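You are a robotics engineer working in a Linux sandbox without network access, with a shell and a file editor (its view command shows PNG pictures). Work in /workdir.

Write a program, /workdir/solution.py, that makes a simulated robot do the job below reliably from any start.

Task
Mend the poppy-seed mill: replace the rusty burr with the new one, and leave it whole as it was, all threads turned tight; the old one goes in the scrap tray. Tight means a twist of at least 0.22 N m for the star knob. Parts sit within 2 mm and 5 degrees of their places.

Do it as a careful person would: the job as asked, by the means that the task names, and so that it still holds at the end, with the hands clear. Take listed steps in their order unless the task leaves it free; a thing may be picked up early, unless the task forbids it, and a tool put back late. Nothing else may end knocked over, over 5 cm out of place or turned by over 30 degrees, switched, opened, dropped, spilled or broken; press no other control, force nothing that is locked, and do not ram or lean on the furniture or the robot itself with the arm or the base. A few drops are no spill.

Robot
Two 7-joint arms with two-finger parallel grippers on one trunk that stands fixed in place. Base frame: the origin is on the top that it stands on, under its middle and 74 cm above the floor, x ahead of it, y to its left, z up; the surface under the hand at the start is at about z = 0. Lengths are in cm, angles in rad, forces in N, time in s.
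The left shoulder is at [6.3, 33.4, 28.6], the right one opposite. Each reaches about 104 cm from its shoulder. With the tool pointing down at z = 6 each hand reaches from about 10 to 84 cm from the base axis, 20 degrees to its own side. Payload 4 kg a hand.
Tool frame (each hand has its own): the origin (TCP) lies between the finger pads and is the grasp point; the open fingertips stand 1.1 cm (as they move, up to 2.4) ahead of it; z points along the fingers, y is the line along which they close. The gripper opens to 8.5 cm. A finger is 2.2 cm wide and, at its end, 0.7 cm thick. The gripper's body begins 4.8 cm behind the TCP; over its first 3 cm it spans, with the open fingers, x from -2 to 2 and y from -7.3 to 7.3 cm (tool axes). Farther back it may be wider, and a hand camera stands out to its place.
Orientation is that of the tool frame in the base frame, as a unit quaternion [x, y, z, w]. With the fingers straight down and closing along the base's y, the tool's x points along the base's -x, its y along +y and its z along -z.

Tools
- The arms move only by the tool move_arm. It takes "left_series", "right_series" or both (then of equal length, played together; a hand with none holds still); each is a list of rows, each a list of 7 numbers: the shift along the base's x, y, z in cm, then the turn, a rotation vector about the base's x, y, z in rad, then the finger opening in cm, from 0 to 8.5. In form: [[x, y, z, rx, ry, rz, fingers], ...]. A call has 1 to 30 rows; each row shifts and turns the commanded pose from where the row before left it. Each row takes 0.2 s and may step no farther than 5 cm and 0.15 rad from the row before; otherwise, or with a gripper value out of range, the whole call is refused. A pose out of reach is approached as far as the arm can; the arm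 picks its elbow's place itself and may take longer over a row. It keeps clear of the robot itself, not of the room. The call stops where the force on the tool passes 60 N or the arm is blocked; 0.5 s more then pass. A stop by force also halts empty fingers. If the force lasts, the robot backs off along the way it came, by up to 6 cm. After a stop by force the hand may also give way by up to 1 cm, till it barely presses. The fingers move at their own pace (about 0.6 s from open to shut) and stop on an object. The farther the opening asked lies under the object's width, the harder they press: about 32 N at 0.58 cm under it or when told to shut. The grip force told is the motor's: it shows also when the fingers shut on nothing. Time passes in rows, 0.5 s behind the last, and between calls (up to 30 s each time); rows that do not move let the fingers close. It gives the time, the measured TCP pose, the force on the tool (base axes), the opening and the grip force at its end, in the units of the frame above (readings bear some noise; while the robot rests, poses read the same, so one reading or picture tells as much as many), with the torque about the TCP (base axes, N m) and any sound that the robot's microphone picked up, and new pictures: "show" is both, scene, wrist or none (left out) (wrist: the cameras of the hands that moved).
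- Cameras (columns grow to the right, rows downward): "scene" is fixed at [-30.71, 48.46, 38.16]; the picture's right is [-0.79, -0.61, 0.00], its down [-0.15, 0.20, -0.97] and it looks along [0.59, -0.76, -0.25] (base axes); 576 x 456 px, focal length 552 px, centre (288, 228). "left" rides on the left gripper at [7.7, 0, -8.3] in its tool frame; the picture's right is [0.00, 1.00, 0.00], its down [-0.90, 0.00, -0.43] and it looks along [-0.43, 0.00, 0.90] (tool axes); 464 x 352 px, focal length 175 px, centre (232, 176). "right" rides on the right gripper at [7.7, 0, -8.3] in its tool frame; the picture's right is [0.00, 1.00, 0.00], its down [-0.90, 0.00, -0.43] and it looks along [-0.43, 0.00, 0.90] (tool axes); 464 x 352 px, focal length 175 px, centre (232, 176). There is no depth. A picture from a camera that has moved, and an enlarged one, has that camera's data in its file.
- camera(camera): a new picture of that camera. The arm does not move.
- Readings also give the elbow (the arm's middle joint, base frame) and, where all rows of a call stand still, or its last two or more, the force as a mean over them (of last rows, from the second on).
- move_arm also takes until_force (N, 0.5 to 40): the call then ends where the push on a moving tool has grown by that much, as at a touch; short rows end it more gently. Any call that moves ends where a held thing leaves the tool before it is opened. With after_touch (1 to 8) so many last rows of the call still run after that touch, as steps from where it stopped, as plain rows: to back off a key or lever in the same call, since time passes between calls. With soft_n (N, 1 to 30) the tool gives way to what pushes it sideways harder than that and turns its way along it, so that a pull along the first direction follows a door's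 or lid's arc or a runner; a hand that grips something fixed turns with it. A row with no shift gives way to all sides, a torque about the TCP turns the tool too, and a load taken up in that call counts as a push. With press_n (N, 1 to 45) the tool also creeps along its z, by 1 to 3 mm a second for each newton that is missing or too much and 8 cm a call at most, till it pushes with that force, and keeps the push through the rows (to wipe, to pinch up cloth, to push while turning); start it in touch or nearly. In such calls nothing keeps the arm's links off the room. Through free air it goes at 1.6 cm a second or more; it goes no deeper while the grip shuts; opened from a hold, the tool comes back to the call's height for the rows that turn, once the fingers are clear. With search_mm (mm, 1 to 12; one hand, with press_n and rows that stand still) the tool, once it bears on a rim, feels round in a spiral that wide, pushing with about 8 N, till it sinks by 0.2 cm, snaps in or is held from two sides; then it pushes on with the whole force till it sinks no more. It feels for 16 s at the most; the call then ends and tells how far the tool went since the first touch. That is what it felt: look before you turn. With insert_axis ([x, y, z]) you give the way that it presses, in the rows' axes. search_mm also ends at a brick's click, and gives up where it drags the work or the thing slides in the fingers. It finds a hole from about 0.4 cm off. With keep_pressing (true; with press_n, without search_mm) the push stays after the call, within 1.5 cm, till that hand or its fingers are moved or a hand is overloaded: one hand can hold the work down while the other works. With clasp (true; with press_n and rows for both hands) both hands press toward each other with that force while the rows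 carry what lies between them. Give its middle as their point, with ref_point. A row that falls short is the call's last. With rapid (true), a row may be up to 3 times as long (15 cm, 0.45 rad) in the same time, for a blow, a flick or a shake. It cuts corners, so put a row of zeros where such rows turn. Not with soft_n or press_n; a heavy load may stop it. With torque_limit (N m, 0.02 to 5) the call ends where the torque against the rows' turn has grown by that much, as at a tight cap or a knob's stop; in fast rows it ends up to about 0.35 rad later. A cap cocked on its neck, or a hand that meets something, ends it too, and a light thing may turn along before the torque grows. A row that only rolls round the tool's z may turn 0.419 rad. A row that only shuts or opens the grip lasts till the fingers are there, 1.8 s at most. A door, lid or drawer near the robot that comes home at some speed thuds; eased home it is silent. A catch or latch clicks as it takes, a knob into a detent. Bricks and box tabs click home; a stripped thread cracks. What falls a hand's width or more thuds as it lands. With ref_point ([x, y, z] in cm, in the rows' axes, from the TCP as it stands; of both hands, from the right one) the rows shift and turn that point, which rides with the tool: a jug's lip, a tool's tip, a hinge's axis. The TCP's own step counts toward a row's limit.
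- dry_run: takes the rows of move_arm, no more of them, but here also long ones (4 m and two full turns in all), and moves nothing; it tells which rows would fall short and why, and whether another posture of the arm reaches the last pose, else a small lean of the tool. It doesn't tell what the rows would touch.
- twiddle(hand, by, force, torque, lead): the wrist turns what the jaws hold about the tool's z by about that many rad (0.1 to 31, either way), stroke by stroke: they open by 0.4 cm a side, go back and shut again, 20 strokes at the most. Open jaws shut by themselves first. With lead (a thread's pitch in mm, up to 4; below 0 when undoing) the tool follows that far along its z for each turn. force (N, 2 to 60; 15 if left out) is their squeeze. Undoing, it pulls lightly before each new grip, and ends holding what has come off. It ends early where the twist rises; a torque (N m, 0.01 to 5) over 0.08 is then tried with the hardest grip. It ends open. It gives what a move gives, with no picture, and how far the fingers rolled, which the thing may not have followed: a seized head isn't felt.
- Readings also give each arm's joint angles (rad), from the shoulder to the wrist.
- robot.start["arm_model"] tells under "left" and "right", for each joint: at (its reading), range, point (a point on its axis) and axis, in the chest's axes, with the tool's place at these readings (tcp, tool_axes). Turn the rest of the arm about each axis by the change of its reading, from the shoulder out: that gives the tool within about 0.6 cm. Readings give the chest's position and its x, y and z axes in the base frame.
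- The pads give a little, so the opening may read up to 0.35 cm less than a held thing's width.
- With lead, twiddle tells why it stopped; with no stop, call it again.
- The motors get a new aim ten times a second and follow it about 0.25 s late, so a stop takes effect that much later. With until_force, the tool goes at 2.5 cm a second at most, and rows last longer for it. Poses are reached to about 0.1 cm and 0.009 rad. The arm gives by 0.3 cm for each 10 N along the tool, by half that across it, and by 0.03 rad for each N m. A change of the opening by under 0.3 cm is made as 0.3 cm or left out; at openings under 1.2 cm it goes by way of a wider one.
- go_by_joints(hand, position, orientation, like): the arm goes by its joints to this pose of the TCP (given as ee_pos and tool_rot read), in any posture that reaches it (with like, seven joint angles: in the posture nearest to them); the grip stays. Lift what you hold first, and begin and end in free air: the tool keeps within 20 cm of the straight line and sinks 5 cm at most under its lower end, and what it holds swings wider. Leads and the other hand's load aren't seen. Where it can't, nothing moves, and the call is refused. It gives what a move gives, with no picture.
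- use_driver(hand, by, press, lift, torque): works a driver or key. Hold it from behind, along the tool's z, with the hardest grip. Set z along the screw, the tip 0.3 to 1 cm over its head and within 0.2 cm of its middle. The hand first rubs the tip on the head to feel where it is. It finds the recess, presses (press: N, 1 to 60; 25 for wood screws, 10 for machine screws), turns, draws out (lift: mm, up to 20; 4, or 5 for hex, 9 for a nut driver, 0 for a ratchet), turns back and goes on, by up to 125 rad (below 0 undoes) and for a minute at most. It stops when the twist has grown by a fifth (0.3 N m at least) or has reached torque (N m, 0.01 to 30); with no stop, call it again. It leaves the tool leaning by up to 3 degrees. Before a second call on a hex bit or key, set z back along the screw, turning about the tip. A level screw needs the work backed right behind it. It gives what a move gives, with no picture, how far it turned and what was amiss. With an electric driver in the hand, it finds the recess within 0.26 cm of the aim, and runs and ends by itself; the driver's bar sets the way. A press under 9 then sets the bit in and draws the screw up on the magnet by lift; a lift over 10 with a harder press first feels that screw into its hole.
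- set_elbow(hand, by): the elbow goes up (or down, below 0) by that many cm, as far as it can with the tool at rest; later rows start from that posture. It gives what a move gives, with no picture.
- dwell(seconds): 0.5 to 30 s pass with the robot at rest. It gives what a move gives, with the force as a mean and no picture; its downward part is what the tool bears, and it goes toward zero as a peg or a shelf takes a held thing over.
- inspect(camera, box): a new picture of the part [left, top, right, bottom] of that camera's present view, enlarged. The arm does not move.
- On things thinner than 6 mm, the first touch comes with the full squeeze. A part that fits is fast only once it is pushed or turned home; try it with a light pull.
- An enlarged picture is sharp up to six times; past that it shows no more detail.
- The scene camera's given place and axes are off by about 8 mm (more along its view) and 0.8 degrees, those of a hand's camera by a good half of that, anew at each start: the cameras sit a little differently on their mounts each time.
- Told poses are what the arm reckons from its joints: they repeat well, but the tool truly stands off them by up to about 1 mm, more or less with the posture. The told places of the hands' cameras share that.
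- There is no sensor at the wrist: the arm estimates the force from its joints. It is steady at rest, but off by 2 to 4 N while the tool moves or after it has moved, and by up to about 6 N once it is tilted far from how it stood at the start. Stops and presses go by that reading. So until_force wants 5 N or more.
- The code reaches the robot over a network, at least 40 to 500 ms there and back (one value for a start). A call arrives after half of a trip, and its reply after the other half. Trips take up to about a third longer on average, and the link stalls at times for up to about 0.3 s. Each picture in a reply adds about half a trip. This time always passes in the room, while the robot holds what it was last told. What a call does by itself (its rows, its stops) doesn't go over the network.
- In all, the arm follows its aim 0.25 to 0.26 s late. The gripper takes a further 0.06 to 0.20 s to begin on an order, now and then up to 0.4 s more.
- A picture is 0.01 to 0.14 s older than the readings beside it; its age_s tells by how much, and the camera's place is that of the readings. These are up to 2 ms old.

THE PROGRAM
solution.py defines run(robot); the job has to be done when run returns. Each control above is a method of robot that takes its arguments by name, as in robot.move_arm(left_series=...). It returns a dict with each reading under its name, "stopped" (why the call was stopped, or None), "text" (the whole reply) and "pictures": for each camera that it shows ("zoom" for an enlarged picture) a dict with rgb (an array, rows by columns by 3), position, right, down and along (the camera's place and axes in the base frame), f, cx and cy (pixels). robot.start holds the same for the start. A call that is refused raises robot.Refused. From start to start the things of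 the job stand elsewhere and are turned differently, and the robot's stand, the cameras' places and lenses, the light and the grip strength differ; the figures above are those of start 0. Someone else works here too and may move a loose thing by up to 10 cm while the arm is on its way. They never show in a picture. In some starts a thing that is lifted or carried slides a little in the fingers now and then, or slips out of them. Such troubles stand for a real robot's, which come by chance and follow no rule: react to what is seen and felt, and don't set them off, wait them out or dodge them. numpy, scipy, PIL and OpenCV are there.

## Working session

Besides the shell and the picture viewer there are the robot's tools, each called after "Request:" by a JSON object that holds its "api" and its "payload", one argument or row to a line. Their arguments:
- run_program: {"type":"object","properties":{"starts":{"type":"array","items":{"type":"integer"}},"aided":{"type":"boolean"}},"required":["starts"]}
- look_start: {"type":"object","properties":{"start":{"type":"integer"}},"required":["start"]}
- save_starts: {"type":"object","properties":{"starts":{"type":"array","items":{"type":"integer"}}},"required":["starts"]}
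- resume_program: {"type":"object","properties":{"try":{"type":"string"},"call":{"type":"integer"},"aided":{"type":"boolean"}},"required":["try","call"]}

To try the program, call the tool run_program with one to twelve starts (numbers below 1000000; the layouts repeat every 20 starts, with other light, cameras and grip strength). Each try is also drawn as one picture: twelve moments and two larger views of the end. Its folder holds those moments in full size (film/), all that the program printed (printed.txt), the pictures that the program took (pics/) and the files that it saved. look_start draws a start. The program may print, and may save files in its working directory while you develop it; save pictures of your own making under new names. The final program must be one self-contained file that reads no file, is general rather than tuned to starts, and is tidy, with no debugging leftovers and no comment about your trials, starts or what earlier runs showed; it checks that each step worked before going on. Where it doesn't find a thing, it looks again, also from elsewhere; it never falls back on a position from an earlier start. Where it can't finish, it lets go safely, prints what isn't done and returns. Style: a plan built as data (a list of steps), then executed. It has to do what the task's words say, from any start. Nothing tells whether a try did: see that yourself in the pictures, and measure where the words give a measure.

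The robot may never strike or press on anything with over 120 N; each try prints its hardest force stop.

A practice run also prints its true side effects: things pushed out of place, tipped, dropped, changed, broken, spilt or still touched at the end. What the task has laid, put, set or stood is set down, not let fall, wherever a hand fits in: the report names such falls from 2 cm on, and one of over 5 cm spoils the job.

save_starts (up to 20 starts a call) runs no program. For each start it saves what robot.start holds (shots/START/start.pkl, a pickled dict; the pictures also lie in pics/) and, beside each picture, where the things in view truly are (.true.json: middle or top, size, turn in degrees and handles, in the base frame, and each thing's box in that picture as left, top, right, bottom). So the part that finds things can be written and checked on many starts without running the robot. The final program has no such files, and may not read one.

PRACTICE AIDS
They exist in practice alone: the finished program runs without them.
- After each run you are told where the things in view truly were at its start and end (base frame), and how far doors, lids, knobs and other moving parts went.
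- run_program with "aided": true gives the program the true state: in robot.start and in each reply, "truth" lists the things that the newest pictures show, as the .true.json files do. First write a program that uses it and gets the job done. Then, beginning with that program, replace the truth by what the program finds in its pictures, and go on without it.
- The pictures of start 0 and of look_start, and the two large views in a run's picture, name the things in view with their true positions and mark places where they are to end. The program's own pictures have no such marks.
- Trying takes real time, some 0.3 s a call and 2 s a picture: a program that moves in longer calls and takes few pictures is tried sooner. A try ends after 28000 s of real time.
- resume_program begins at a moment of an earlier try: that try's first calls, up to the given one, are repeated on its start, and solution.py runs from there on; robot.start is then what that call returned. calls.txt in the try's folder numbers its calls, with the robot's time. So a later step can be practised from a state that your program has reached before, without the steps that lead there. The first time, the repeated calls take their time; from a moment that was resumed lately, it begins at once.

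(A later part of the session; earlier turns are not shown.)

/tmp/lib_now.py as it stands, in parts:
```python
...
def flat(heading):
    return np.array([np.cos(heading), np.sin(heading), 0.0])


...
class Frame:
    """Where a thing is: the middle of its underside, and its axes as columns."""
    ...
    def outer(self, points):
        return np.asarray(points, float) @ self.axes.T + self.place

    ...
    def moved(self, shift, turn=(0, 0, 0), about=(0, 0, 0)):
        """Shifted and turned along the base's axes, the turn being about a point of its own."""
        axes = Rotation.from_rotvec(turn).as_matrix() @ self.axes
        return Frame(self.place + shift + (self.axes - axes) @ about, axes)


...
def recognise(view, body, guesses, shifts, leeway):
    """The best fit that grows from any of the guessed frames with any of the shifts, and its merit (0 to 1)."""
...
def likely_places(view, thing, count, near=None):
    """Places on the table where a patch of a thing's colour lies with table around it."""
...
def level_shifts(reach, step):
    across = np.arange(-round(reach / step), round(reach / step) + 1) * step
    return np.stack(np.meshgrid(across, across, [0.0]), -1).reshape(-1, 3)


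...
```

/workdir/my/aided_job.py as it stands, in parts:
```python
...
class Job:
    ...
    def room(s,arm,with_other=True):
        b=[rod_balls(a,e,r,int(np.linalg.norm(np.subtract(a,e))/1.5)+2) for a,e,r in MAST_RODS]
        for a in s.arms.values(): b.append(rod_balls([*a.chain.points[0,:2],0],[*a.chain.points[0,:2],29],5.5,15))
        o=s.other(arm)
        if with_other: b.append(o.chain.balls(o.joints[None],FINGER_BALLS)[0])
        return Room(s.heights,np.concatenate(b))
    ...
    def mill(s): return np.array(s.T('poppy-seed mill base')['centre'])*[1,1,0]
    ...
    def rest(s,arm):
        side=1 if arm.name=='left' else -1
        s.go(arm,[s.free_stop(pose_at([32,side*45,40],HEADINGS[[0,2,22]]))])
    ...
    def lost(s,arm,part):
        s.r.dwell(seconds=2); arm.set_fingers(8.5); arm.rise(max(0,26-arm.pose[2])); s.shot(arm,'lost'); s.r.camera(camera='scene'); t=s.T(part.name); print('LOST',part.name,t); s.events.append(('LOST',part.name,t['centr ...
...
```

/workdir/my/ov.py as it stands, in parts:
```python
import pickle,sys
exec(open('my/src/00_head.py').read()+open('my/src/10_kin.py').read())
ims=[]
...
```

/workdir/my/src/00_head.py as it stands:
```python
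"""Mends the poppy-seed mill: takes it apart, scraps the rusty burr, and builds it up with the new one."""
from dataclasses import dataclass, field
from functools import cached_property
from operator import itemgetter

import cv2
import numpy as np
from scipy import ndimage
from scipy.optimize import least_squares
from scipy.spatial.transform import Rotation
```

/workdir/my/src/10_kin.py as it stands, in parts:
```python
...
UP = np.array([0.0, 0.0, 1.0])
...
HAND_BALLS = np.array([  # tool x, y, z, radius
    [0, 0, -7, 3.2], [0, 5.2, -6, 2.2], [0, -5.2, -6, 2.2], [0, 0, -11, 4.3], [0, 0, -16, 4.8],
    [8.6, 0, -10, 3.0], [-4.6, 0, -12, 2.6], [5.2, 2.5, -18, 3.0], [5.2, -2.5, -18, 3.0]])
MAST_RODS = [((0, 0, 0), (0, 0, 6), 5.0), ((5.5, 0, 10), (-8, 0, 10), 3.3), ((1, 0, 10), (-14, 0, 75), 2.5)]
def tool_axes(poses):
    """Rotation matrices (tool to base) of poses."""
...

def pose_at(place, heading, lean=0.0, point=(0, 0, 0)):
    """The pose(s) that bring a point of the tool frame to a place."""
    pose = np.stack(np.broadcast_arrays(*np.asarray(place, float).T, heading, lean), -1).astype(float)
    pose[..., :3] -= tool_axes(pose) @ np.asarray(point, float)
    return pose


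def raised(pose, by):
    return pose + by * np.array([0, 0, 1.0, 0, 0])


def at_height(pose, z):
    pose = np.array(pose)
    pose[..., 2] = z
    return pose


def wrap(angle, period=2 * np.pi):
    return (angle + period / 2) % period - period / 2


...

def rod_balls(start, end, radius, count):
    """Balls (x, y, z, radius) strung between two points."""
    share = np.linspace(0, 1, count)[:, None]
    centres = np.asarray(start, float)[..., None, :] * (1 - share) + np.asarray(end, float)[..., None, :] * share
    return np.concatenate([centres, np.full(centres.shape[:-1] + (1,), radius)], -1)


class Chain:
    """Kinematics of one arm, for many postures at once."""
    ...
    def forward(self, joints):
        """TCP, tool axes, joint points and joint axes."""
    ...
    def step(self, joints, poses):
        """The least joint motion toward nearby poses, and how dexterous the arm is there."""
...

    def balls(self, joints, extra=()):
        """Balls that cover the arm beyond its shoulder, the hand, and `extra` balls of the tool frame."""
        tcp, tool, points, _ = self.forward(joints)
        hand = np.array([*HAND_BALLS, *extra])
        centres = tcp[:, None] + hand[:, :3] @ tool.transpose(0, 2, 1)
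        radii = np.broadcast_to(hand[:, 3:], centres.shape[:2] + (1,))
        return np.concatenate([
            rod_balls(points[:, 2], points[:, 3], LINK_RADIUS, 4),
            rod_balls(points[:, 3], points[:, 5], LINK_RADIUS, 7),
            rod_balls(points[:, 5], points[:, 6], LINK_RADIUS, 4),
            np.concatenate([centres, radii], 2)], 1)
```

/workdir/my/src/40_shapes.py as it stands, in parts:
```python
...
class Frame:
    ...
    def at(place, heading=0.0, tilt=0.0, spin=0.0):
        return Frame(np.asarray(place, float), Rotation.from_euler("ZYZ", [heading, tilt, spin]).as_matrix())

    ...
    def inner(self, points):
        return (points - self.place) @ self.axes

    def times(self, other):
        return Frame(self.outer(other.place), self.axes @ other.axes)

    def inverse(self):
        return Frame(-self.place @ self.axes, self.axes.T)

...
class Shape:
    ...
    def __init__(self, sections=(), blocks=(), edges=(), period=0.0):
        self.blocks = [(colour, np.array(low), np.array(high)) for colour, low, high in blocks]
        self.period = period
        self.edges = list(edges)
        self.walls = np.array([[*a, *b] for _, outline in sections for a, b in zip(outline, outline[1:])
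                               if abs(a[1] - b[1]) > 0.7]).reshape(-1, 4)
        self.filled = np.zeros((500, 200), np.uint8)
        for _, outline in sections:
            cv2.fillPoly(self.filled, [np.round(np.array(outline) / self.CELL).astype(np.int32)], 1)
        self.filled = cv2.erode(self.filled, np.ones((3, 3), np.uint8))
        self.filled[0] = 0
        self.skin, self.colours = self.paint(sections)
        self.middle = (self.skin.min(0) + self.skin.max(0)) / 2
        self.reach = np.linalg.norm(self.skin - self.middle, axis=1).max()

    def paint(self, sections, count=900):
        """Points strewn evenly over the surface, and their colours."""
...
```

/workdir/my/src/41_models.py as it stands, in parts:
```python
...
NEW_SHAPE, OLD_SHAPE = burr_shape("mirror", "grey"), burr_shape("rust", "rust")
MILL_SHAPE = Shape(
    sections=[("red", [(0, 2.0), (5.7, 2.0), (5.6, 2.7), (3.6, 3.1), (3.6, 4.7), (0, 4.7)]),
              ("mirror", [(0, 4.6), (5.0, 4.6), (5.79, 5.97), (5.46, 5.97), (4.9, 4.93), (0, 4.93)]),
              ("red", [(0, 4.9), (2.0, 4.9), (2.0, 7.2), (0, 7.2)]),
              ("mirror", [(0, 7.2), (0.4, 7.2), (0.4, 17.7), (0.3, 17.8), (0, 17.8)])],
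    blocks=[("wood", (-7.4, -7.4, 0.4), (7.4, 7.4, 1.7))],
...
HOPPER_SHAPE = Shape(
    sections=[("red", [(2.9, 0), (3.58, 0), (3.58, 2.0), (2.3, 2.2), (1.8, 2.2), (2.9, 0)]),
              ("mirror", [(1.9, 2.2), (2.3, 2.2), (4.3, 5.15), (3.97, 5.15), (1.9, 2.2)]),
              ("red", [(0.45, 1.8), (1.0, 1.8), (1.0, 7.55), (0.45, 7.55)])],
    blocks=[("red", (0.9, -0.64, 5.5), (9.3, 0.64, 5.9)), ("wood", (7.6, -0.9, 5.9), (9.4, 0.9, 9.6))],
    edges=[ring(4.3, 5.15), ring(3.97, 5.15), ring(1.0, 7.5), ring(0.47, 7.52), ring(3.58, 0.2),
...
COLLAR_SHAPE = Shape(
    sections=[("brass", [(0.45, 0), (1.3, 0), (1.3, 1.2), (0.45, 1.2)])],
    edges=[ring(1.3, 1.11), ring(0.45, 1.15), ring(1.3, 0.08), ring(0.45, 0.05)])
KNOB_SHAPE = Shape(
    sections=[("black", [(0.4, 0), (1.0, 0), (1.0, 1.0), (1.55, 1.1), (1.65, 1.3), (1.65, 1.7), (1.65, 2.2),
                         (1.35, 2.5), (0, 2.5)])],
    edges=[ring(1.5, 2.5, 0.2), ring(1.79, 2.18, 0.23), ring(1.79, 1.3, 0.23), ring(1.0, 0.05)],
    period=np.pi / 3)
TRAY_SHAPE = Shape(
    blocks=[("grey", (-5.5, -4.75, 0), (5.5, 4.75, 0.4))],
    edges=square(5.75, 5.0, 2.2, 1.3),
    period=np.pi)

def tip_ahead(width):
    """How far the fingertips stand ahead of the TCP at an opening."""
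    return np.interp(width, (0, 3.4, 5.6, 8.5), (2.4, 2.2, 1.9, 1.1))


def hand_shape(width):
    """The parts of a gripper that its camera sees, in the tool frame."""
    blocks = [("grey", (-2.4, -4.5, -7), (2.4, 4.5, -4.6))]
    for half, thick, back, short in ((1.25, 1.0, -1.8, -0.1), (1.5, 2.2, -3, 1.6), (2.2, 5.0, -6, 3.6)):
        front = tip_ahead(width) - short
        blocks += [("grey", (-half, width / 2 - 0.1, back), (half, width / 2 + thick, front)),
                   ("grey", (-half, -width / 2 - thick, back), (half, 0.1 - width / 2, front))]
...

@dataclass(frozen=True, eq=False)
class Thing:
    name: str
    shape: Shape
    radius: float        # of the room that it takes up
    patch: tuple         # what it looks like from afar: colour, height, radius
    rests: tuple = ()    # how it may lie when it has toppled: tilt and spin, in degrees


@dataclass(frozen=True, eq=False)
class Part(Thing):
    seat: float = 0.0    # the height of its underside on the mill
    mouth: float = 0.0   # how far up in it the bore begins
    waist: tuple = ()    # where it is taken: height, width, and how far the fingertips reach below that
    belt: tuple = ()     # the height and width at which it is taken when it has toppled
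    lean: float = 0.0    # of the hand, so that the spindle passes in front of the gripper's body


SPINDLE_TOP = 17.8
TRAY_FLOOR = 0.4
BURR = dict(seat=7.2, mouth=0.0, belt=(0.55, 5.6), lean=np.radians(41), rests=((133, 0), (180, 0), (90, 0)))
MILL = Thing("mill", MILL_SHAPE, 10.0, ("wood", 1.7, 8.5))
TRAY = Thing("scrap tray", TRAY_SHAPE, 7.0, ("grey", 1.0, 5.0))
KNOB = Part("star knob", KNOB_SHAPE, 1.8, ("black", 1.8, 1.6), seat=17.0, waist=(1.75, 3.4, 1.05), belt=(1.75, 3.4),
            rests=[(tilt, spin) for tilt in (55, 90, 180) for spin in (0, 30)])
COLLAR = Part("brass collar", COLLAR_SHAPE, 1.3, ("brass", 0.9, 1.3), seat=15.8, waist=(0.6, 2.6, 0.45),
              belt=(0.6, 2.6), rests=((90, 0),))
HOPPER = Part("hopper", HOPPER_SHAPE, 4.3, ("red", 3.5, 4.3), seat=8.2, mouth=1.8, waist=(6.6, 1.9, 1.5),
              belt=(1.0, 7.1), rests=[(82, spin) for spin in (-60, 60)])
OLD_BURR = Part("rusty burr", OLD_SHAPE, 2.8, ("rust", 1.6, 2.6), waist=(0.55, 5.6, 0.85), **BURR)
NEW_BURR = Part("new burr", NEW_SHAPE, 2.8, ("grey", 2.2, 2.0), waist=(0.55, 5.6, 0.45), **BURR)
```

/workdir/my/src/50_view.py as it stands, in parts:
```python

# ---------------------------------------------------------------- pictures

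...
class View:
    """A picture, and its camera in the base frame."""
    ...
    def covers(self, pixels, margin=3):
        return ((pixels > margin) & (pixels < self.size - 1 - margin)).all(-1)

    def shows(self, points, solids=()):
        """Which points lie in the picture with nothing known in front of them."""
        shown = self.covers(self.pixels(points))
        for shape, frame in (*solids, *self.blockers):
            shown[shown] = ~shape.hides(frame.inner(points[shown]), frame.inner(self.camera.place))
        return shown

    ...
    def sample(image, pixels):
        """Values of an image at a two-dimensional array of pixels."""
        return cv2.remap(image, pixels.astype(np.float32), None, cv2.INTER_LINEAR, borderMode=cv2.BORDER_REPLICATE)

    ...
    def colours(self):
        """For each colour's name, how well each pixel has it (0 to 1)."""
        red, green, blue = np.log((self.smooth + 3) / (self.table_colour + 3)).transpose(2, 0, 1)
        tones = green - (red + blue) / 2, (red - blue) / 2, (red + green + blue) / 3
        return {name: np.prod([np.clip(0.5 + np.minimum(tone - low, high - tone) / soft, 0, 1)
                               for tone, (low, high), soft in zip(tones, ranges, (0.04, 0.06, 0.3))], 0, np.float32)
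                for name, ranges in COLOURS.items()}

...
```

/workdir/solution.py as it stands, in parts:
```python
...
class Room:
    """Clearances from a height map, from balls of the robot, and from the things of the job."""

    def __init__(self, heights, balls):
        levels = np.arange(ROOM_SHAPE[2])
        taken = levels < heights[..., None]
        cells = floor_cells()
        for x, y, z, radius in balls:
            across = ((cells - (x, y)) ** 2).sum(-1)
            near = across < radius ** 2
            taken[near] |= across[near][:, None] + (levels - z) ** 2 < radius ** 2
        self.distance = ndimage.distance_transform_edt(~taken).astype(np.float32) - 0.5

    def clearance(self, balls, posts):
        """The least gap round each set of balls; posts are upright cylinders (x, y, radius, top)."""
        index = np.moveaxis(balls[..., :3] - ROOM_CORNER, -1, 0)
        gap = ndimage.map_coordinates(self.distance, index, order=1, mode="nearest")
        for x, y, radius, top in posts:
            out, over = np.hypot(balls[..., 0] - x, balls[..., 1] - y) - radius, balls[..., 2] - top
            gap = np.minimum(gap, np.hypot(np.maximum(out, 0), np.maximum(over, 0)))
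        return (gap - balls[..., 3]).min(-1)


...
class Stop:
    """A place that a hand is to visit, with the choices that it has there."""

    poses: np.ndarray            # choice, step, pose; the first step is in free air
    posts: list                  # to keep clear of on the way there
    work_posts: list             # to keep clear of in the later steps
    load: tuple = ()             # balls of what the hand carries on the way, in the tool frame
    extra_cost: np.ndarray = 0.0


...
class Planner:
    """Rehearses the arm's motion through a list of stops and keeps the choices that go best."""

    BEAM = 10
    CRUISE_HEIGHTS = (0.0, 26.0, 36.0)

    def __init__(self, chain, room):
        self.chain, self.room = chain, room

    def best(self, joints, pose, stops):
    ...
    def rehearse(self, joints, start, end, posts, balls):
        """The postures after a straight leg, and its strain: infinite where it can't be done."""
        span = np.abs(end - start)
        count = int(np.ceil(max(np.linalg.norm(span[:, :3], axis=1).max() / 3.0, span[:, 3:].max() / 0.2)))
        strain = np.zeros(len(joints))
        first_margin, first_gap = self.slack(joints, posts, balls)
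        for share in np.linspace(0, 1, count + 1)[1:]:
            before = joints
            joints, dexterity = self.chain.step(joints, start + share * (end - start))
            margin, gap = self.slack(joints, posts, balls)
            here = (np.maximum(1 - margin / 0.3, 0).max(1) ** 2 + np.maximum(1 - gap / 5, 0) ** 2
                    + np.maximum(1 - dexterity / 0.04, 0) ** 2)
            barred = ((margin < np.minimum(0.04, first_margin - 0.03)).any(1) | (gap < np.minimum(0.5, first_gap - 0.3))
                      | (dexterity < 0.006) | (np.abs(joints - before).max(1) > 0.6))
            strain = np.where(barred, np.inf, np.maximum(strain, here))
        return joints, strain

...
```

```bash
cd /workdir/my/src; python3 - <<'E'
import re
def sub(f,a,b,n=1):
    s=open(f).read(); assert a in s,(f,a); open(f,'w').write(s.replace(a,b,n))
# --- head
sub('00_head.py','from dataclasses import dataclass, field\n','from dataclasses import dataclass, replace\n')
sub('00_head.py','from operator import itemgetter\n','from operator import attrgetter, itemgetter\n')
# --- kinematics
sub('10_kin.py','''def pose_at(place''','''def pose_of(place, axes):
    x, y, z = axes.T
    return np.array([*place, np.arctan2(y[0], -y[1]), np.arctan2(x[2], -z[2])])


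def pose_at(place''')
sub('10_kin.py','''def rod_balls(''','''def tip_ahead(width):
    """How far the fingertips stand ahead of the TCP at an opening."""
    return np.interp(width, (0, 3.4, 5.6, 8.5), (2.4, 2.2, 1.9, 1.1))


def finger_balls(width):
    return [(0, side * (width / 2 + out), z, radius)
            for side in (-1, 1) for out, z, radius in ((0.3, tip_ahead(width) - 1.0, 1.0), (1.3, -2.0, 1.6))]


def rod_balls(''')
sub('10_kin.py','''    def balls(self, joints, extra=()):
        """Balls that cover the arm beyond its shoulder, the hand, and `extra` balls of the tool frame."""
        tcp, tool, points, _ = self.forward(joints)
        hand = np.array([*HAND_BALLS, *extra])''','''    def easy_postures(self, place):
        """Postures far from the joints' limits with the fingers straight down at a place, and their poses."""
        bearing = np.arctan2(*(place - self.points[0])[1::-1])
        joints = np.array([[swing - bearing, 0.5, -swing, 1.0, 0, 1.6, 0] for swing in (-0.9, 0, 0.9)])
        poses = pose_at(place, [pose_of(place, axes)[3] for axes in self.forward(joints)[1]])
        for _ in range(6):
            joints, _ = self.step(joints, poses)
        return joints, poses

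    def balls(self, joints, tips):
        """Balls that cover the arm beyond its shoulder, the hand, and last the `tips` (balls of the tool frame)."""
        tcp, tool, points, _ = self.forward(joints)
        hand = np.array([*HAND_BALLS, *tips])''')
sub('41_models.py','''def tip_ahead(width):
    """How far the fingertips stand ahead of the TCP at an opening."""
    return np.interp(width, (0, 3.4, 5.6, 8.5), (2.4, 2.2, 1.9, 1.1))


''','')
s=open('41_models.py').read()
s=s[:s.index('@dataclass(frozen=True, eq=False)\nclass Thing')]+'''@dataclass(frozen=True, eq=False)
class Thing:
    name: str
    shape: Shape
    bulk: tuple          # balls (x, y, z, radius) that cover it
    patch: tuple         # what it looks like from afar: colour, height, radius
    rests: tuple = ()    # how it may lie when it has toppled: tilt and spin, in degrees


@dataclass(frozen=True, eq=False)
class Part(Thing):
    seat: float = 0.0    # the height of its underside on the mill
    mouth: float = 0.0   # how far up in it the bore begins
    waist: tuple = ()    # where it is taken: height, width, and how far the fingertips reach below that
    belt: tuple = ()     # the height and width at which it is taken when it has toppled
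    lean: float = 0.0    # of the hand, so that the spindle passes in front of the gripper's body


SPINDLE_TOP = 17.8
THREAD_PITCH = 1.25  # mm
TRAY_FLOOR = 0.4
BURR = dict(bulk=[(0, 0, 0.8, 2.6)], seat=7.2, belt=(0.55, 5.6), lean=np.radians(41),
            rests=[(133, 0), (180, 0), (90, 0)])
MILL = Thing("mill", MILL_SHAPE, patch=("wood", 1.7, 8.5),
             bulk=[(0, 0, -5.8, 7.5), *((x, y, -1.3, 3.0) for x in (-4.8, 4.8) for y in (-4.8, 4.8)),
                   (0, 0, 0.2, 5.8), (0, 0, 5.2, 2.0), (0, 0, 17.3, 0.5)])
TRAY = Thing("scrap tray", TRAY_SHAPE, [(-1, 0, -4.0, 6.2), (1, 0, -4.0, 6.2)], ("grey", 1.0, 5.0))
KNOB = Part("star knob", KNOB_SHAPE, [(0, 0, 1.0, 1.8)], ("black", 1.8, 1.6), seat=17.0, waist=(1.75, 3.4, 1.05),
            belt=(1.75, 3.4), rests=[(tilt, spin) for tilt in (55, 90, 180) for spin in (0, 30)])
COLLAR = Part("brass collar", COLLAR_SHAPE, [(0, 0, 0.5, 1.3)], ("brass", 0.9, 1.3), seat=15.8,
              waist=(0.6, 2.6, 0.45), belt=(0.6, 2.6), rests=[(90, 0)])
HOPPER = Part("hopper", HOPPER_SHAPE, [(0, 0, 3.0, 4.3), (5.5, 0, 5.2, 1.3), (8.5, 0, 8.0, 1.6)], ("red", 3.5, 4.3),
              seat=8.2, mouth=1.8, waist=(6.6, 1.9, 1.5), belt=(1.0, 7.1), rests=[(82, -60), (82, 60)])
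OLD_BURR = Part("rusty burr", OLD_SHAPE, patch=("rust", 1.6, 2.6), waist=(0.55, 5.6, 0.85), **BURR)
NEW_BURR = Part("new burr", NEW_SHAPE, patch=("grey", 2.2, 2.0), waist=(0.55, 5.6, 0.45), **BURR)
'''
open('41_models.py','w').write(s)
E
cat > 20_room.py <<'E'


# ---------------------------------------------------------------- finding a way through the room

ROOM_CORNER = np.array([-40, -75, 0])
ROOM_SHAPE = (125, 150, 60)  # cells of 1 cm
CELLS = np.stack(np.indices(ROOM_SHAPE[:2]), -1) + ROOM_CORNER[:2]


class Room:
    """Clearances from a height map, from balls of the robot, and from the things of the job."""

    def __init__(self, heights, balls):
        levels = np.arange(ROOM_SHAPE[2])
        taken = levels < heights[..., None]
        for x, y, z, radius in balls:
            across = ((CELLS - (x, y)) ** 2).sum(-1)
            near = across < radius ** 2
            taken[near] |= across[near][:, None] + (levels - z) ** 2 < radius ** 2
        self.distance = ndimage.distance_transform_edt(~taken).astype(np.float32) - 0.5

    def gaps(self, balls, posts):
        """The gap round each ball; posts are upright cylinders (x, y, radius, top)."""
        index = np.moveaxis(balls[..., :3] - ROOM_CORNER, -1, 0)
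        gaps = ndimage.map_coordinates(self.distance, index, order=1, mode="nearest")
        low = balls[..., 2] < max((top for *_, top in posts), default=0) + 10
        x, y, z, _ = balls[low].T
        for post_x, post_y, radius, top in posts:
            out = np.maximum(np.hypot(x - post_x, y - post_y) - radius, 0)
            gaps[low] = np.minimum(gaps[low], np.hypot(out, np.maximum(z - top, 0)))
        return gaps - balls[..., 3]


@dataclass
class Stop:
    """A place that a hand is to visit, with the choices that it has there."""

    poses: np.ndarray        # choice, step, pose; the first step is in free air
    tips: list               # balls of the fingers and of what they carry, in the tool frame
    posts: list              # to keep clear of on the way there
    work_posts: list = ()    # to keep clear of in the later steps
    extra_cost: np.ndarray = 0.0


@dataclass
class Route:
    cost: float
    joints: np.ndarray       # at its end
    pose: np.ndarray
    fresh_start: tuple = ()  # the joints and pose that the arm goes to first, if any
    way: np.ndarray = None   # the poses that lead to the first stop


class Planner:
    """Rehearses the arm's motion through a list of stops and keeps the choices that go best."""

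    BEAM = 8
    CRUISE_HEIGHTS = (0.0, 16.0, 27.0, 36.0)

    def __init__(self, chain, room):
        self.chain, self.room = chain, room

    def best(self, routes, stops):
        """The cheapest way for any of the routes to go on through the stops, or None."""
        for stop in stops:
            routes = self.extend(routes, stop)
            if not routes:
                return None
        return routes[0]

    def extend(self, routes, stop):
        extra_cost = np.broadcast_to(stop.extra_cost, len(stop.poses))
        options, ways, cost = [], [], []
        for route in routes:
            for choice, poses in enumerate(stop.poses):
                short = wrap(poses[0, 3] - route.pose[3])
                lowest = max(route.pose[2], poses[0, 2])
                for turn in (short, short - np.copysign(2 * np.pi, short)):
                    steps = poses + [0, 0, 0, route.pose[3] + turn - poses[0, 3], 0]
                    for height in {max(lowest, height) for height in self.CRUISE_HEIGHTS}:
                        options.append((route, choice))
                        ways.append([route.pose, at_height(route.pose, height), at_height(steps[0], height), *steps])
                        cost.append(route.cost + extra_cost[choice] + 0.08 * abs(turn) + 0.04 * (height - lowest))
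        ways, cost, joints = np.array(ways), np.array(cost), np.array([route.joints for route, _ in options])
        for leg in range(ways.shape[1] - 1):
            alive = np.isfinite(cost)
            if not alive.any():
                return []
            joints[alive], strain = self.rehearse(joints[alive], ways[alive, leg], ways[alive, leg + 1], stop, leg > 2)
            cost[alive] += strain
        kept = {}
        for k in np.argsort(cost)[:np.isfinite(cost).sum()]:
            route, choice = options[k]
            way = ways[k, 1:4] if route.way is None else route.way
            kept.setdefault((choice, round(joints[k, 6])),
                            replace(route, cost=cost[k], joints=joints[k], pose=ways[k, -1], way=way))
        return list(kept.values())[:self.BEAM]

    def rehearse(self, joints, start, end, stop, at_work):
        """The postures after a straight leg, and its strain: infinite where it can't be done."""
        span = np.abs(end - start)
        count = int(np.ceil(max(np.linalg.norm(span[:, :3], axis=1).max() / 3.0, span[:, 3:].max() / 0.2)))
        joints, strain = joints.copy(), np.zeros(len(joints))
        first_margin, first_gap = self.slack(joints, stop, at_work)
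        for share in np.linspace(0, 1, count + 1)[1:]:
            going = np.isfinite(strain) & span.any(1)
            if not going.any():
                break
            after, dexterity = self.chain.step(joints[going], (start + share * (end - start))[going])
            margin, gap = self.slack(after, stop, at_work)
            here = (np.maximum(1 - margin / 0.3, 0).max(1) ** 2 + np.maximum(1 - gap / 5, 0) ** 2
                    + np.maximum(1 - dexterity / 0.04, 0) ** 2)
            barred = ((margin < np.minimum(0.04, first_margin[going] - 0.03)).any(1)
                      | (gap < np.minimum(0.5, first_gap[going] - 0.3))
                      | (dexterity < 0.006) | (np.abs(after - joints[going]).max(1) > 0.6))
            joints[going], strain[going] = after, np.where(barred, np.inf, np.maximum(strain[going], here))
        return joints, strain

    def slack(self, joints, stop, at_work):
        """How far each joint is from its limit, and the least gap; the tips may come closer than the rest."""
        balls = self.chain.balls(joints, stop.tips)
        gaps = self.room.gaps(balls, stop.work_posts if at_work else stop.posts)
        body = slice(-len(stop.tips))
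        gaps[:, body] = np.minimum(gaps[:, body], balls[:, body, 2] - balls[:, body, 3])
        gaps[:, body.stop:] += 1.0 if at_work else 0.0
        return np.minimum(joints - self.chain.low, self.chain.high - joints), gaps.min(1)
E
cat > 42_arm.py <<'E'


# ---------------------------------------------------------------- driving an arm

class Trouble(Exception):
    """A step didn't go as it should."""


def tool_frame(pose):
    return Frame(pose[:3], tool_axes(pose))


class Arm:
    """One arm: its latest readings, the pose that it was last told, and its motions."""

    MAX_ROWS = 30
    OPEN = 8.5

    def __init__(self, robot, name):
        self.robot, self.name = robot, name
        self.chain = Chain(robot.start["arm_model"][name], np.array(robot.start["chest position"]))
        self.shoulder = self.chain.points[0] * (1, 1, 0)
        self.side = np.sign(self.shoulder[1])
        self.opening = self.OPEN
        self.note(robot.start)
        self.aim = self.tool

    def note(self, reply):
        self.joints = np.array(reply[f"{self.name}_joint angles"])
        self.tool = Frame(np.array(reply[f"{self.name}_ee_pos"]),
                          Rotation.from_quat(reply[f"{self.name}_tool_rot"]).as_matrix())
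        self.force = np.array(reply[f"{self.name}_ft_force"])
        self.width = reply[f"{self.name}_gripper_width"]
        self.squeeze = reply[f"{self.name}_finger_force"]
        self.stopped = reply["stopped"]

    @property
    def pose(self):
        return pose_of(self.aim.place, self.aim.axes)

    @property
    def holds(self):
        return self.opening == 0 and self.width > 0.8 and self.squeeze > 5

    def follow(self, way, pace=3.0, turn_pace=0.13, **options):
        """Goes through poses whose headings run on from the present one; tells whether it got there."""
        poses = [self.pose]
        for goal in way:
            start = poses[-1]
            count = max(np.linalg.norm(goal[:3] - start[:3]) / pace, np.linalg.norm(goal[3:] - start[3:]) / turn_pace)
            if count > 0.01 or len(way) == 1:
                poses.extend(np.linspace(start, goal, max(1, int(np.ceil(count - 1e-6))) + 1)[1:])
        return all(self.play(np.array(poses[first:first + self.MAX_ROWS]), **options)
                   for first in range(1, len(poses), self.MAX_ROWS))

    def play(self, poses, **options):
        """Makes one call with a row for each pose. Raises Trouble where the load is lost."""
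        held = self.holds
        places = np.vstack([self.aim.place, poses[:, :3]])
        axes = np.concatenate([self.aim.axes[None], tool_axes(poses)])
        turns = Rotation.from_matrix(axes[1:] @ axes[:-1].transpose(0, 2, 1)).as_rotvec()
        rows = np.column_stack([np.diff(places, axis=0), turns, np.full(len(poses), self.opening)])
        self.note(self.robot.move_arm(**{f"{self.name}_series": rows.tolist()}, **options))
        if not self.stopped and "press_n" not in options and np.linalg.norm(self.tool.place - places[-1]) > 1.0:
            self.stopped = "it fell short"
        self.aim = self.tool if self.stopped or "press_n" in options else Frame(places[-1], axes[-1])
        if held and (not self.holds or "left the tool" in (self.stopped or "")):
            raise Trouble("it slipped out of the fingers")
        return not self.stopped

    def move_to(self, pose, **options):
        heading = self.pose[3]
        return self.follow([np.array([*pose[:3], heading + wrap(pose[3] - heading), pose[4]])], **options)

    def rise(self, by, **options):
        return self.follow([raised(self.pose, by)], **options)

    def settle_at(self, pose, point=(0, 0, 0)):
        """Goes to a nearby pose in free air, and corrects what the readings show to be left at a point of the tool."""
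        arrived = self.move_to(pose, pace=1.0)
        for _ in range(3):
            if not arrived or np.linalg.norm((self.tool.outer(point) - self.aim.outer(point)) * (1, 1, 0.5)) < 0.05:
                break
            turn = Rotation.from_matrix(self.tool.axes @ self.aim.axes.T).as_rotvec()
            self.aim = self.aim.moved(0.6 * (self.tool.place - self.aim.place), 0.6 * turn)
            arrived = self.move_to(pose)
        return arrived

    def set_fingers(self, opening):
        self.opening = opening
        self.note(self.robot.move_arm(**{f"{self.name}_series": [[0, 0, 0, 0, 0, 0, opening]]}))

    def twiddle(self, **options):
        self.note(self.robot.twiddle(hand=self.name, **options))
        self.aim = self.tool
        self.opening = 0.0 if self.squeeze > 5 else self.width

    def go_by_joints(self, joints, pose):
        orientation = Rotation.from_matrix(tool_axes(pose)).as_quat()
        self.note(self.robot.go_by_joints(hand=self.name, position=pose[:3].tolist(), orientation=orientation.tolist(),
                                          like=joints.tolist()))
        self.aim = self.tool

    def dwell(self, seconds):
        self.note(self.robot.dwell(seconds=seconds))
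E
git -C /workdir status 2>/dev/null | head -1; mkdir -p ../old; mv 30_arm.py ../old/; grep -h -A8 'go_by_joints' /workdir/runs/0*/printed.txt | head -20 | cut -c1-300; cat /workdir/runs/015_start6/log.txt | cut -c1-260 | tail -32
```

```text
route left 0.1 270.0
  #1 4.2 move l  -> [24.04, 21.03, 38.03] F[-0.6, -2.7, -1.7] Tz0.12 w8.52/0 q[0.0, -0.3, -0.1, 1.9, -0.3, 1.5, 1.5]  
route right 0.21 90.0
  #2 8.1 move r  -> [23.95, -20.91, 37.98] F[1.1, -0.2, -0.3] Tz0.13 w8.52/0 q[-0.9, -0.4, -0.6, 1.9, -0.5, 1.7, 1.9]  
route right 0.08 30.0
  #11 14.3 move r  -> [32.13, -45.07, 40.05] F[-0.4, -0.7, 0.2] Tz0.11 w8.52/0 q[-1.3, -0.1, -0.8, 1.6, -0.0, 1.6, 1.0]  
route left 0.03 -90.0
  #12 18.4 move l  -> [20.67, -1.23, 25.81] F[-1.6, -1.2, 0.2] Tz0.16 w5.52/0 q[0.5, 0.3, -0.9, 1.8, 0.3, 1.2, 0.1]  
  #13 20.4 move l  -> [20.65, -1.17, 19.85] F[-0.5, -1.7, -0.6] Tz0.04 w5.52/0 q[0.5, 0.4, -0.8, 1.9, 0.3, 1.0, 0.1]  
  #14 21.6 dwel r {'seconds': 0.5} -> [32.08, -45.0, 40.05] F[-0.6, -0.8, -0.1] Tz0.11 w8.52/0 q[-1.3, -0.1, -0.8, 1.6, -0.0, 1.6, 1.0]  
  #16 29.7 twid l {'by': -1.5, 'lead': -1.25, 'force': 20} -> [20.62, -1.21, 19.92] F[-0.6, -0.9, -1.4] Tz-0.03 w5.04/0 q[0.9, 0.3, -0.4, 1.9, 0.1, 1.0, -1.2]  {'fingers rolled': -1.501, 'strokes': 2}
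  #18 45.9 twid l {'by': 3, 'lead': 1.25, 'force': 20, 'torque': 0.15} -> [20.7, -1.22, 19.89] F[-0.4, -0.5, -1.1] Tz0.11 w5.04/0 q[0.8, 0.3, -0.5, 1.9, 0.2, 1.0, -0.7] the twist at the wrist rose to the torque asked for {'fingers rolled': 1.588, 'strokes': 3}
  #20 58.5 twid l {'by': 3, 'lead': 1.25, 'force': 20, 'torque': 0.22} -> [20.7, -1.23, 19.91] F[0.4, -1.2, -1.1] Tz0.01 w5.04/0 q[0.8, 0.3, -0.5, 1.9, 0.2, 1.0, -0.6] the twist at the wrist rose to the torque asked for {'fingers rolled': 0.017, 'strokes': 2}
  #22 71.1 twid l {'by': 3, 'lead': 1.25, 'force': 20, 'torque': 0.3} -> [20.7, -1.23, 19.93] F[0.1, -3.8, -0.3] Tz0.04 w5.04/0 q[0.8, 0.3, -0.5, 1.9, 0.2, 1.0, -0.5] the twist at the wrist rose to the torque asked for {'fingers rolled': 0.017, 'strokes': 2}
  #24 84.4 twid l {'by': 3, 'lead': 1.25, 'force': 20, 'torque': 0.4} -> [20.68, -1.24, 19.94] F[-1.5, 0.1, -1.0] Tz-0.03 w4.97/0 q[0.7, 0.3, -0.6, 1.9, 0.2, 1.0, -0.3] the twist at the wrist rose to the torque asked for {'fingers rolled': 0.209, 'strokes': 2}
  #26 96.7 twid l {'by': 3, 'lead': 1.25, 'force': 20, 'torque': 0.5} -> [20.69, -1.28, 19.96] F[-0.9, -0.4, -0.1] Tz0.04 w4.87/0 q[0.7, 0.3, -0.6, 1.9, 0.2, 1.0, -0.1] the twist at the wrist rose to the torque asked for {'fingers rolled': 0.017, 'strokes': 2}
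  #28 108.8 twid l {'by': 3, 'lead': 1.25, 'force': 20, 'torque': 0.65} -> [20.68, -1.29, 19.96] F[0.5, -1.8, -0.8] Tz0.0 w4.87/0 q[0.7, 0.4, -0.7, 1.9, 0.3, 1.0, 0.0] the twist at the wrist rose to the torque asked for {'fingers rolled': 0.017, 'strokes': 2}
  #30 123.2 twid l {'by': 3, 'lead': 1.25, 'force': 20, 'torque': 0.9} -> [20.7, -1.26, 19.95] F[-1.8, -1.2, -1.7] Tz0.11 w4.85/0 q[0.3, 0.7, -1.4, 1.9, 0.7, 1.2, 2.5]  {'fingers rolled': 3.002, 'strokes': 2}
  #32 151.1 twid l {'by': 3, 'lead': 1.25, 'force': 20, 'torque': 1.3} -> [20.68, -1.22, 20.06] F[0.5, -0.3, -1.5] Tz-0.05 w5.04/0 q[0.3, 0.7, -1.3, 1.9, 0.7, 1.2, 2.4]  {'fingers rolled': 3.002, 'strokes': 3}
```

```bash
cd /workdir/my/src; cat > 54_bench.py <<'E'


# ---------------------------------------------------------------- what is known of the table

TALLEST = 27       # what hasn't been seen yet is taken to stand this high
TOPPLED = 0.35     # a part that leans by more than this doesn't stand
ORIGIN = Frame.at((0, 0, 0))


class Bench:
    """Where the things of the job are, and how high anything else may stand."""

    def __init__(self):
        self.places = {part: (MILL, Frame.at(part.seat * UP)) for part in (OLD_BURR, HOPPER, COLLAR, KNOB)}
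        self.last_seen = {}
        self.tops = np.full(ROOM_SHAPE[:2], TALLEST)

    def carrier(self, thing):
        """The mill or the arm that a thing rides on, if any."""
        return self.places.get(thing, (None,))[0]

    def knows(self, thing):
        return thing in self.places and (self.carrier(thing) is not MILL or MILL in self.places)

    def frame_of(self, carrier):
        return ORIGIN if carrier is None else self.frame(MILL) if carrier is MILL else carrier.tool

    def frame(self, thing):
        carrier, own = self.places[thing]
        return self.frame_of(carrier).times(own)

    def put(self, thing, frame, carrier=None):
        self.places[thing] = carrier, self.frame_of(carrier).inverse().times(frame)
        if carrier is None and thing not in self.last_seen:
            self.tops[np.linalg.norm(CELLS - frame.place[:2], axis=-1) < thing.shape.girth + 3] = 0
        self.last_seen[thing] = frame.place

    def lose(self, thing):
        if self.knows(thing):
            self.last_seen[thing] = self.frame(thing).place
        self.places.pop(thing, None)

    def with_riders(self, thing):
        return [thing, *(part for part in self.places if self.carrier(part) is thing)]

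    def body(self, thing):
        return [(thing.shape, ORIGIN), *((part.shape, self.places[part][1]) for part in self.with_riders(thing)[1:])]

    def others(self, but):
        return [thing for thing in self.places if thing not in but and self.knows(thing)]

    def solids(self, but):
        return [(thing.shape, self.frame(thing)) for thing in self.others(but)]

    def posts(self, but=()):
        """Upright cylinders round all that isn't in a hand."""
        return [(x, y, radius, z + radius) for thing in self.others(but) if self.carrier(thing) in (None, MILL)
                for x, y, z, radius in thing.balls(self.frame(thing))]

    def floor(self, place):
        """The height at which a loose part lies at a place."""
        for thing, half_x, half_y, height in ((TRAY, 5.5, 4.75, TRAY_FLOOR), (MILL, 7.5, 7.5, BOARD_TOP)):
            if self.knows(thing) and (np.abs(self.frame(thing).inner(place)[:2]) < (half_x, half_y)).all():
                return DISH_FLOOR if thing is MILL and np.hypot(*self.frame(MILL).inner(place)[:2]) < 5.5 else height
        return 0.0

    def stands_free(self, part):
        frame = self.frame(part)
        return self.carrier(part) is None and frame.tilt < TOPPLED and self.floor(frame.place) == 0

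    def carve(self, view):
        """Nothing stands as high as a point through which the bare table shows."""
        bare = cv2.erode(view.colours["table"], np.ones((3, 3)))
        for level in range(TALLEST):
            pixels = view.pixels(np.dstack([CELLS, np.full(ROOM_SHAPE[:2], level)]))
            free = (view.sample(bare, pixels) > 0.6) & view.covers(pixels)
            self.tops[free] = np.minimum(self.tops[free], level)

    def table(self):
        """The cells of the table: the least rectangle round the bare part."""
        labels, count = ndimage.label(ndimage.binary_opening(self.tops == 0, iterations=2))
        if count == 0:
            return np.ones(ROOM_SHAPE[:2], bool)
        bare = np.argwhere(labels == np.bincount(labels[labels > 0]).argmax())
        corners = cv2.boxPoints(cv2.minAreaRect(bare[:, ::-1].astype(np.float32)))
        return cv2.fillConvexPoly(np.zeros(ROOM_SHAPE[:2], np.uint8), np.round(corners).astype(np.int32), 1) > 0

    def heights(self):
        return self.tops * self.table()

    def free_spots(self, part, shoulders, count=4):
        """Places near the mill where a part can stand with room round it, and how unhandy each is."""
        room = ndimage.distance_transform_edt(self.tops == 0)
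        for thing in self.others([part]):
            spare = 4.0 if thing in (NEW_BURR, TRAY) else 0.0
            for x, y, _, radius in thing.balls(self.frame(thing)):
                room = np.minimum(room, np.linalg.norm(CELLS - (x, y), axis=-1) - radius - spare)
        reaches = [np.linalg.norm(CELLS - shoulder[:2], axis=-1) for shoulder in shoulders]
        cost = (0.03 * np.linalg.norm(CELLS - self.frame(MILL).place[:2], axis=-1)
                + 0.2 * np.maximum(part.shape.girth + 4.5 - room, 0)
                + 0.1 * np.maximum(14 - ndimage.distance_transform_edt(self.table()), 0)
                + sum(0.1 * np.maximum(32 - reach, 0) + 0.03 * np.maximum(reach - 58, 0) for reach in reaches))
        cost[room < part.patch[2] + 1.5] = np.inf
        spots, costs = [], []
        while len(spots) < count and np.isfinite(cost.min()):
            spots.append(np.append(CELLS.reshape(-1, 2)[cost.argmin()], 0.0))
            costs.append(cost.min())
            cost[np.linalg.norm(CELLS - spots[-1][:2], axis=-1) < 8] = np.inf
        if not spots:
            raise Trouble(f"there is no room for the {part.name}")
        return np.array(spots), np.array(costs) - costs[0]
E
cat > 56_eye.py <<'E'


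# ---------------------------------------------------------------- looking for the things

FAIR, SURE = 0.3, 0.55  # merits of a fit
# How far a thing may be from where it is expected: along, then about, the base's axes.
STANDING = np.array([1.0, 1.0, 0.02, 0.002, 0.002, 0.3])
LYING = np.array([1.0, 1.0, 0.3, 0.15, 0.15, 0.3])
THREADED = np.array([0.1, 0.1, 0.4, 0.002, 0.002, 0.3])
GRIPPED = np.array([0.2, 0.2, 0.5, 0.012, 0.012, 0.1])
ASKEW_CAMERA = np.array([0, 0, 0.5, 0.01, 0.01, 0])


@dataclass
class Sighting:
    merit: float = 0.0
    frame: Frame = None
    carrier: object = None


def turned(frame, period):
    """A frame turned about the vertical in steps of 10 degrees, through all that looks different."""
    return [frame.moved(0, angle * UP) for angle in np.arange(0, period - 0.01, np.pi / 18)] or [frame]


def toppled(thing, place, floor):
    """The frames in which a thing may lie toppled with its middle over a place."""
    frames = []
    for tilt, spin in thing.rests:
        for heading in np.radians(np.arange(0, 360 if tilt < 180 else 1, 15)):
            frame = Frame.at((0, 0, 0), heading, *np.radians([tilt, spin]))
            middle, lowest = frame.outer(thing.shape.middle * UP), frame.outer(thing.shape.skin)[:, 2].min()
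            frames.append(frame.moved((*(place - middle)[:2], floor - lowest)))
    return frames


class Eye:
    """A hand's camera, and what is made out in its pictures."""

    MAX_ZOOM = 6

    def __init__(self, arm, bench):
        self.arm, self.bench = arm, bench
        self.mount, self.calibrated, self.table_colour = np.zeros(6), False, None
        self.first_picture = arm.robot.start["pictures"][arm.name]
        self.lens = View(self.first_picture, self.mount, None, [])
        self.offset = arm.tool.inverse().times(self.lens.told)

    def view(self, picture, subjects):
        blockers = [(hand_shape(self.arm.width), self.arm.tool), *self.bench.solids(but=subjects)]
        return View(picture, self.mount, self.table_colour, blockers)

    def overview(self):
        """A whole picture. The first one, taken over the table, tells the table's colour."""
        picture = self.arm.robot.camera(camera=self.arm.name)["pictures"][self.arm.name]
        if self.table_colour is None:
            view = self.view(picture, ())
            pixels = view.pixels(level_shifts(18, 1) + (26, 0, 0))
            self.table_colour = np.median(view.sample(view.smooth, pixels[view.covers(pixels)][None])[0], 0)
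            self.bench.carve(self.view(self.first_picture, ()))
        view = self.view(picture, ())
        self.bench.carve(view)
        return view

    def close_up(self, thing, middle, margin):
        """An enlarged picture of a thing, with a margin of so many cm round it."""
        self.lens.camera = self.arm.tool.times(self.offset)
        corners = middle + (thing.shape.reach * 0.9 + margin) * np.vstack([self.lens.camera.axes.T, -self.lens.camera.axes.T])
        pixels = np.clip(self.lens.pixels(corners), 0, self.lens.size)
        half = self.lens.size / 2 * np.clip((np.ptp(pixels, axis=0) / self.lens.size).max(), 1 / self.MAX_ZOOM, 0.95)
        centre = np.clip((pixels.min(0) + pixels.max(0)) / 2, half, self.lens.size - half)
        reply = self.arm.robot.inspect(camera=self.arm.name, box=[int(v) for v in (*(centre - half), *(centre + half))])
        return self.view(reply["pictures"]["zoom"], self.bench.with_riders(thing))

    def sight(self, view, thing, guesses, shifts, leeway, carrier=None):
        leeway = leeway + (0 if self.calibrated else ASKEW_CAMERA)
        frame, merit = recognise(view, self.bench.body(thing), guesses, shifts, leeway)
        return Sighting(merit, frame, carrier)

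    def close_up_at(self, thing, frame, margin):
        return self.close_up(thing, frame.outer(thing.shape.middle), margin)

    def sight_loose(self, thing):
        """Looks for a thing on the table just where it was."""
        frame = self.bench.frame(thing)
        return self.sight(self.close_up_at(thing, frame, 1.5), thing, [frame], level_shifts(1.2, 0.12),
                          STANDING if frame.tilt < TOPPLED else LYING)

    def sight_threaded(self, part):
        """Looks for a part on the spindle."""
        seat = Frame.at(self.bench.frame(MILL).outer(part.seat * UP))
        guesses = [self.bench.frame(part)] if part is HOPPER and self.bench.carrier(part) is MILL and self.calibrated \
            else turned(seat, part.shape.period)
        sighting = self.sight(self.close_up_at(part, guesses[0], 1.0 if len(guesses) < 10 else 3.0), part, guesses,
                              np.arange(0, 0.9, 0.2)[:, None] * UP, THREADED, MILL)
        height = sighting.frame.place[2] - part.seat
        sighting.frame = Frame.at(seat.place + UP * height * (height > 0.3), sighting.frame.heading)
        return sighting

    def sight_held(self, part):
        """Looks for a part between the fingers."""
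        frame = self.bench.frame(part)
        guesses = turned(frame, part.shape.period) if part is KNOB and frame.tilt < TOPPLED else [frame]
        return self.sight(self.close_up_at(part, frame, 1.0), part, guesses, np.arange(-1, 0.35, 0.1)[:, None] * UP,
                          GRIPPED if frame.tilt < TOPPLED else LYING * 0.5, self.arm)

    def scan(self, thing):
        """Looks for a thing in all of the present view."""
        best = self.sight_threaded(thing) if self.fits_on_spindle(thing) else Sighting()
        for place in likely_places(self.overview(), thing, 4, self.bench.last_seen.get(thing)):
            if best.merit < SURE and not self.taken_by_other(thing, place):
                best = max(best, self.sight_near(thing, place), key=attrgetter("merit"))
        return best

    def fits_on_spindle(self, thing):
        """Whether the parts that it rests on, and no others, are on the mill."""
        if not isinstance(thing, Part) or not self.bench.knows(MILL):
            return False
        below = [part.seat for part in self.bench.with_riders(MILL)[1:] if part is not thing]
        return sorted(below) == [part.seat for part in (OLD_BURR, HOPPER, COLLAR) if part.seat < thing.seat]

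    def taken_by_other(self, thing, place):
        return any(isinstance(other, Part) and self.bench.carrier(other) is None
                   and np.hypot(*(self.bench.frame(other).place - place)[:2]) < 0.7 * other.patch[2]
                   for other in self.bench.others([thing]))

    def sight_near(self, thing, place):
        """Looks for a thing, standing or toppled, round a place where its colour showed."""
        _, height, radius = thing.patch
        reach = 0.8 + 0.4 * radius
        view = self.close_up(thing, place + height * UP, reach + 1)
        shifts = level_shifts(reach, reach / 12)
        sightings = [Sighting()]
        for floor in (0.0, TRAY_FLOOR, BOARD_TOP, DISH_FLOOR) if thing.rests else (0.0,):
            spot = place + floor * (view.camera.place - place - height * UP) / (view.camera.place[2] - height)
            if floor == self.bench.floor(spot) or not thing.rests:
                sightings.append(self.sight(view, thing, turned(Frame.at(spot), thing.shape.period), shifts, STANDING))
                if thing.rests and sightings[-1].merit < SURE:
                    sightings.append(self.sight(view, thing, toppled(thing, spot, floor), shifts, LYING))
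                    sightings[-1].merit *= 0.85
        return max(sightings, key=attrgetter("merit"))

    def see(self, thing):
        """Measures anew where a thing is. Raises Trouble where it doesn't show."""
        carrier = self.bench.carrier(thing)
        sighting = (self.sight_held if carrier is self.arm else self.sight_threaded if carrier else self.sight_loose)(thing)
        if carrier is None and sighting.merit < SURE:
            sighting = max(sighting, self.scan(thing), key=attrgetter("merit"))
        if sighting.merit < FAIR:
            if carrier is not self.arm:
                self.bench.lose(thing)
            raise Trouble(f"the {thing.name} doesn't show where it should")
        self.bench.put(thing, sighting.frame, sighting.carrier)
        return sighting.frame

    def calibrate(self, looks):
        """Finds how the camera sits on its mount from several looks (view, frame) at the mill."""
        views, frames = zip(*looks)
        mount, quality = calibrate(views, self.bench.body(MILL), frames)
        if quality < FAIR:
            raise Trouble("the views of the mill don't agree")
        self.mount, self.calibrated = mount, True
E
cat > 58_crew.py <<'E'


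# ---------------------------------------------------------------- getting the hands about

HEADINGS = np.radians(np.arange(0, 360, 15))
HIGH = 42.0  # a height from which an arm may go by its joints


class NoWay(Trouble):
    """No arm gets to a place."""


class Crew:
    """Both arms: which of them is at work, and how it gets to where it is needed."""

    EASY = 2.0  # the cost of a route that needs no bettering

    def __init__(self, robot, bench):
        self.bench = bench
        self.arms = [Arm(robot, "left"), Arm(robot, "right")]
        self.arm, self.resting = None, set()

    def other(self, arm):
        return self.arms[arm is self.arms[0]]

    def free_stop(self, poses, extra_cost=0.0):
        return Stop(np.array(poses)[:, None], finger_balls(Arm.OPEN), self.bench.posts(), extra_cost=extra_cost)

    def planner(self, arm, other_stays):
        balls = [rod_balls(start, end, radius, int(np.linalg.norm(np.subtract(start, end))) + 2)
                 for start, end, radius in MAST_RODS]
        balls += [rod_balls(each.shoulder, each.chain.points[0], 5.5, 15) for each in self.arms]
        other = self.other(arm)
        if other_stays or other in self.resting:
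            balls.append(other.chain.balls(other.joints[None], finger_balls(other.width))[0])
        return Planner(arm.chain, Room(self.bench.heights(), np.concatenate(balls)))

    def route(self, arm, planner, stops):
        """The best route from the arm's present posture or, with an empty hand, from an easier one."""
        routes = [planner.best([Route(0.0, arm.joints, arm.pose)], stops)]
        if not arm.holds and (routes[0] is None or routes[0].cost > self.EASY * len(stops)):
            postures = zip(*arm.chain.easy_postures(arm.shoulder + 42 * flat(-0.35 * arm.side) + HIGH * UP))
            routes.append(planner.best([Route(1.0, *posture, posture) for posture in postures], stops))
        return min(filter(None, routes), key=attrgetter("cost"), default=None)

    def go(self, arm, stops):
        """Brings an arm to the first of the stops, in a way that suits the later ones."""
        route = self.route(arm, self.planner(arm, True), stops)
        if route is None:
            raise NoWay(f"the {arm.name} hand finds no way")
        self.resting.discard(arm)
        way = route.way
        if route.fresh_start:
            arm.rise(max(HIGH - arm.pose[2], 0))
            arm.go_by_joints(*route.fresh_start)
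            way = way + [0, 0, 0, 2 * np.pi * np.round((arm.pose[3] - route.fresh_start[1][3]) / (2 * np.pi)), 0]
        if not arm.follow(way):
            raise Trouble(f"the {arm.name} hand was stopped: {arm.stopped}")

    def choose(self, plans):
        """Sets to work the arm that does best with any of the plans (lists of stops), and returns that plan."""
        offers = []
        for arm in sorted(self.arms, key=lambda arm: arm is not self.arm):
            planner = self.planner(arm, False)
            for stops in plans:
                if route := self.route(arm, planner, stops):
                    offers.append((route.cost / len(stops) + 0.5 * (arm is not self.arm), arm, stops))
            if arm is self.arm and offers and min(offers, key=itemgetter(0))[0] < self.EASY:
                break
        if not offers:
            raise NoWay("neither hand finds a way")
        _, self.arm, stops = min(offers, key=itemgetter(0))
        self.rest(self.other(self.arm))
        return stops

    def rest(self, arm):
        if arm not in self.resting:
            self.go(arm, [self.free_stop(pose_at((32, 45 * arm.side, 40), HEADINGS[[0, 2, -2]]))])
            self.resting.add(arm)
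E
python3 - <<'E'
def sub(f,a,b,n=1):
    s=open(f).read(); assert a in s,(f,a); open(f,'w').write(s.replace(a,b,n))
sub('41_models.py','''    rests: tuple = ()    # how it may lie when it has toppled: tilt and spin, in degrees
''','''    rests: tuple = ()    # how it may lie when it has toppled: tilt and spin, in degrees

    def balls(self, frame):
        return [(*frame.outer(ball[:3]), ball[3]) for ball in self.bulk]
''')
sub('41_models.py','TRAY_FLOOR = 0.4\n','TRAY_FLOOR, BOARD_TOP, DISH_FLOOR = 0.4, 1.7, 4.9\n')
sub('40_shapes.py','''        self.reach = np.linalg.norm(self.skin - self.middle, axis=1).max()
''','''        self.reach = np.linalg.norm(self.skin - self.middle, axis=1).max()
        self.girth = np.linalg.norm(self.skin[:, :2], axis=1).max()
''')
E
```

```text
(no output)
```

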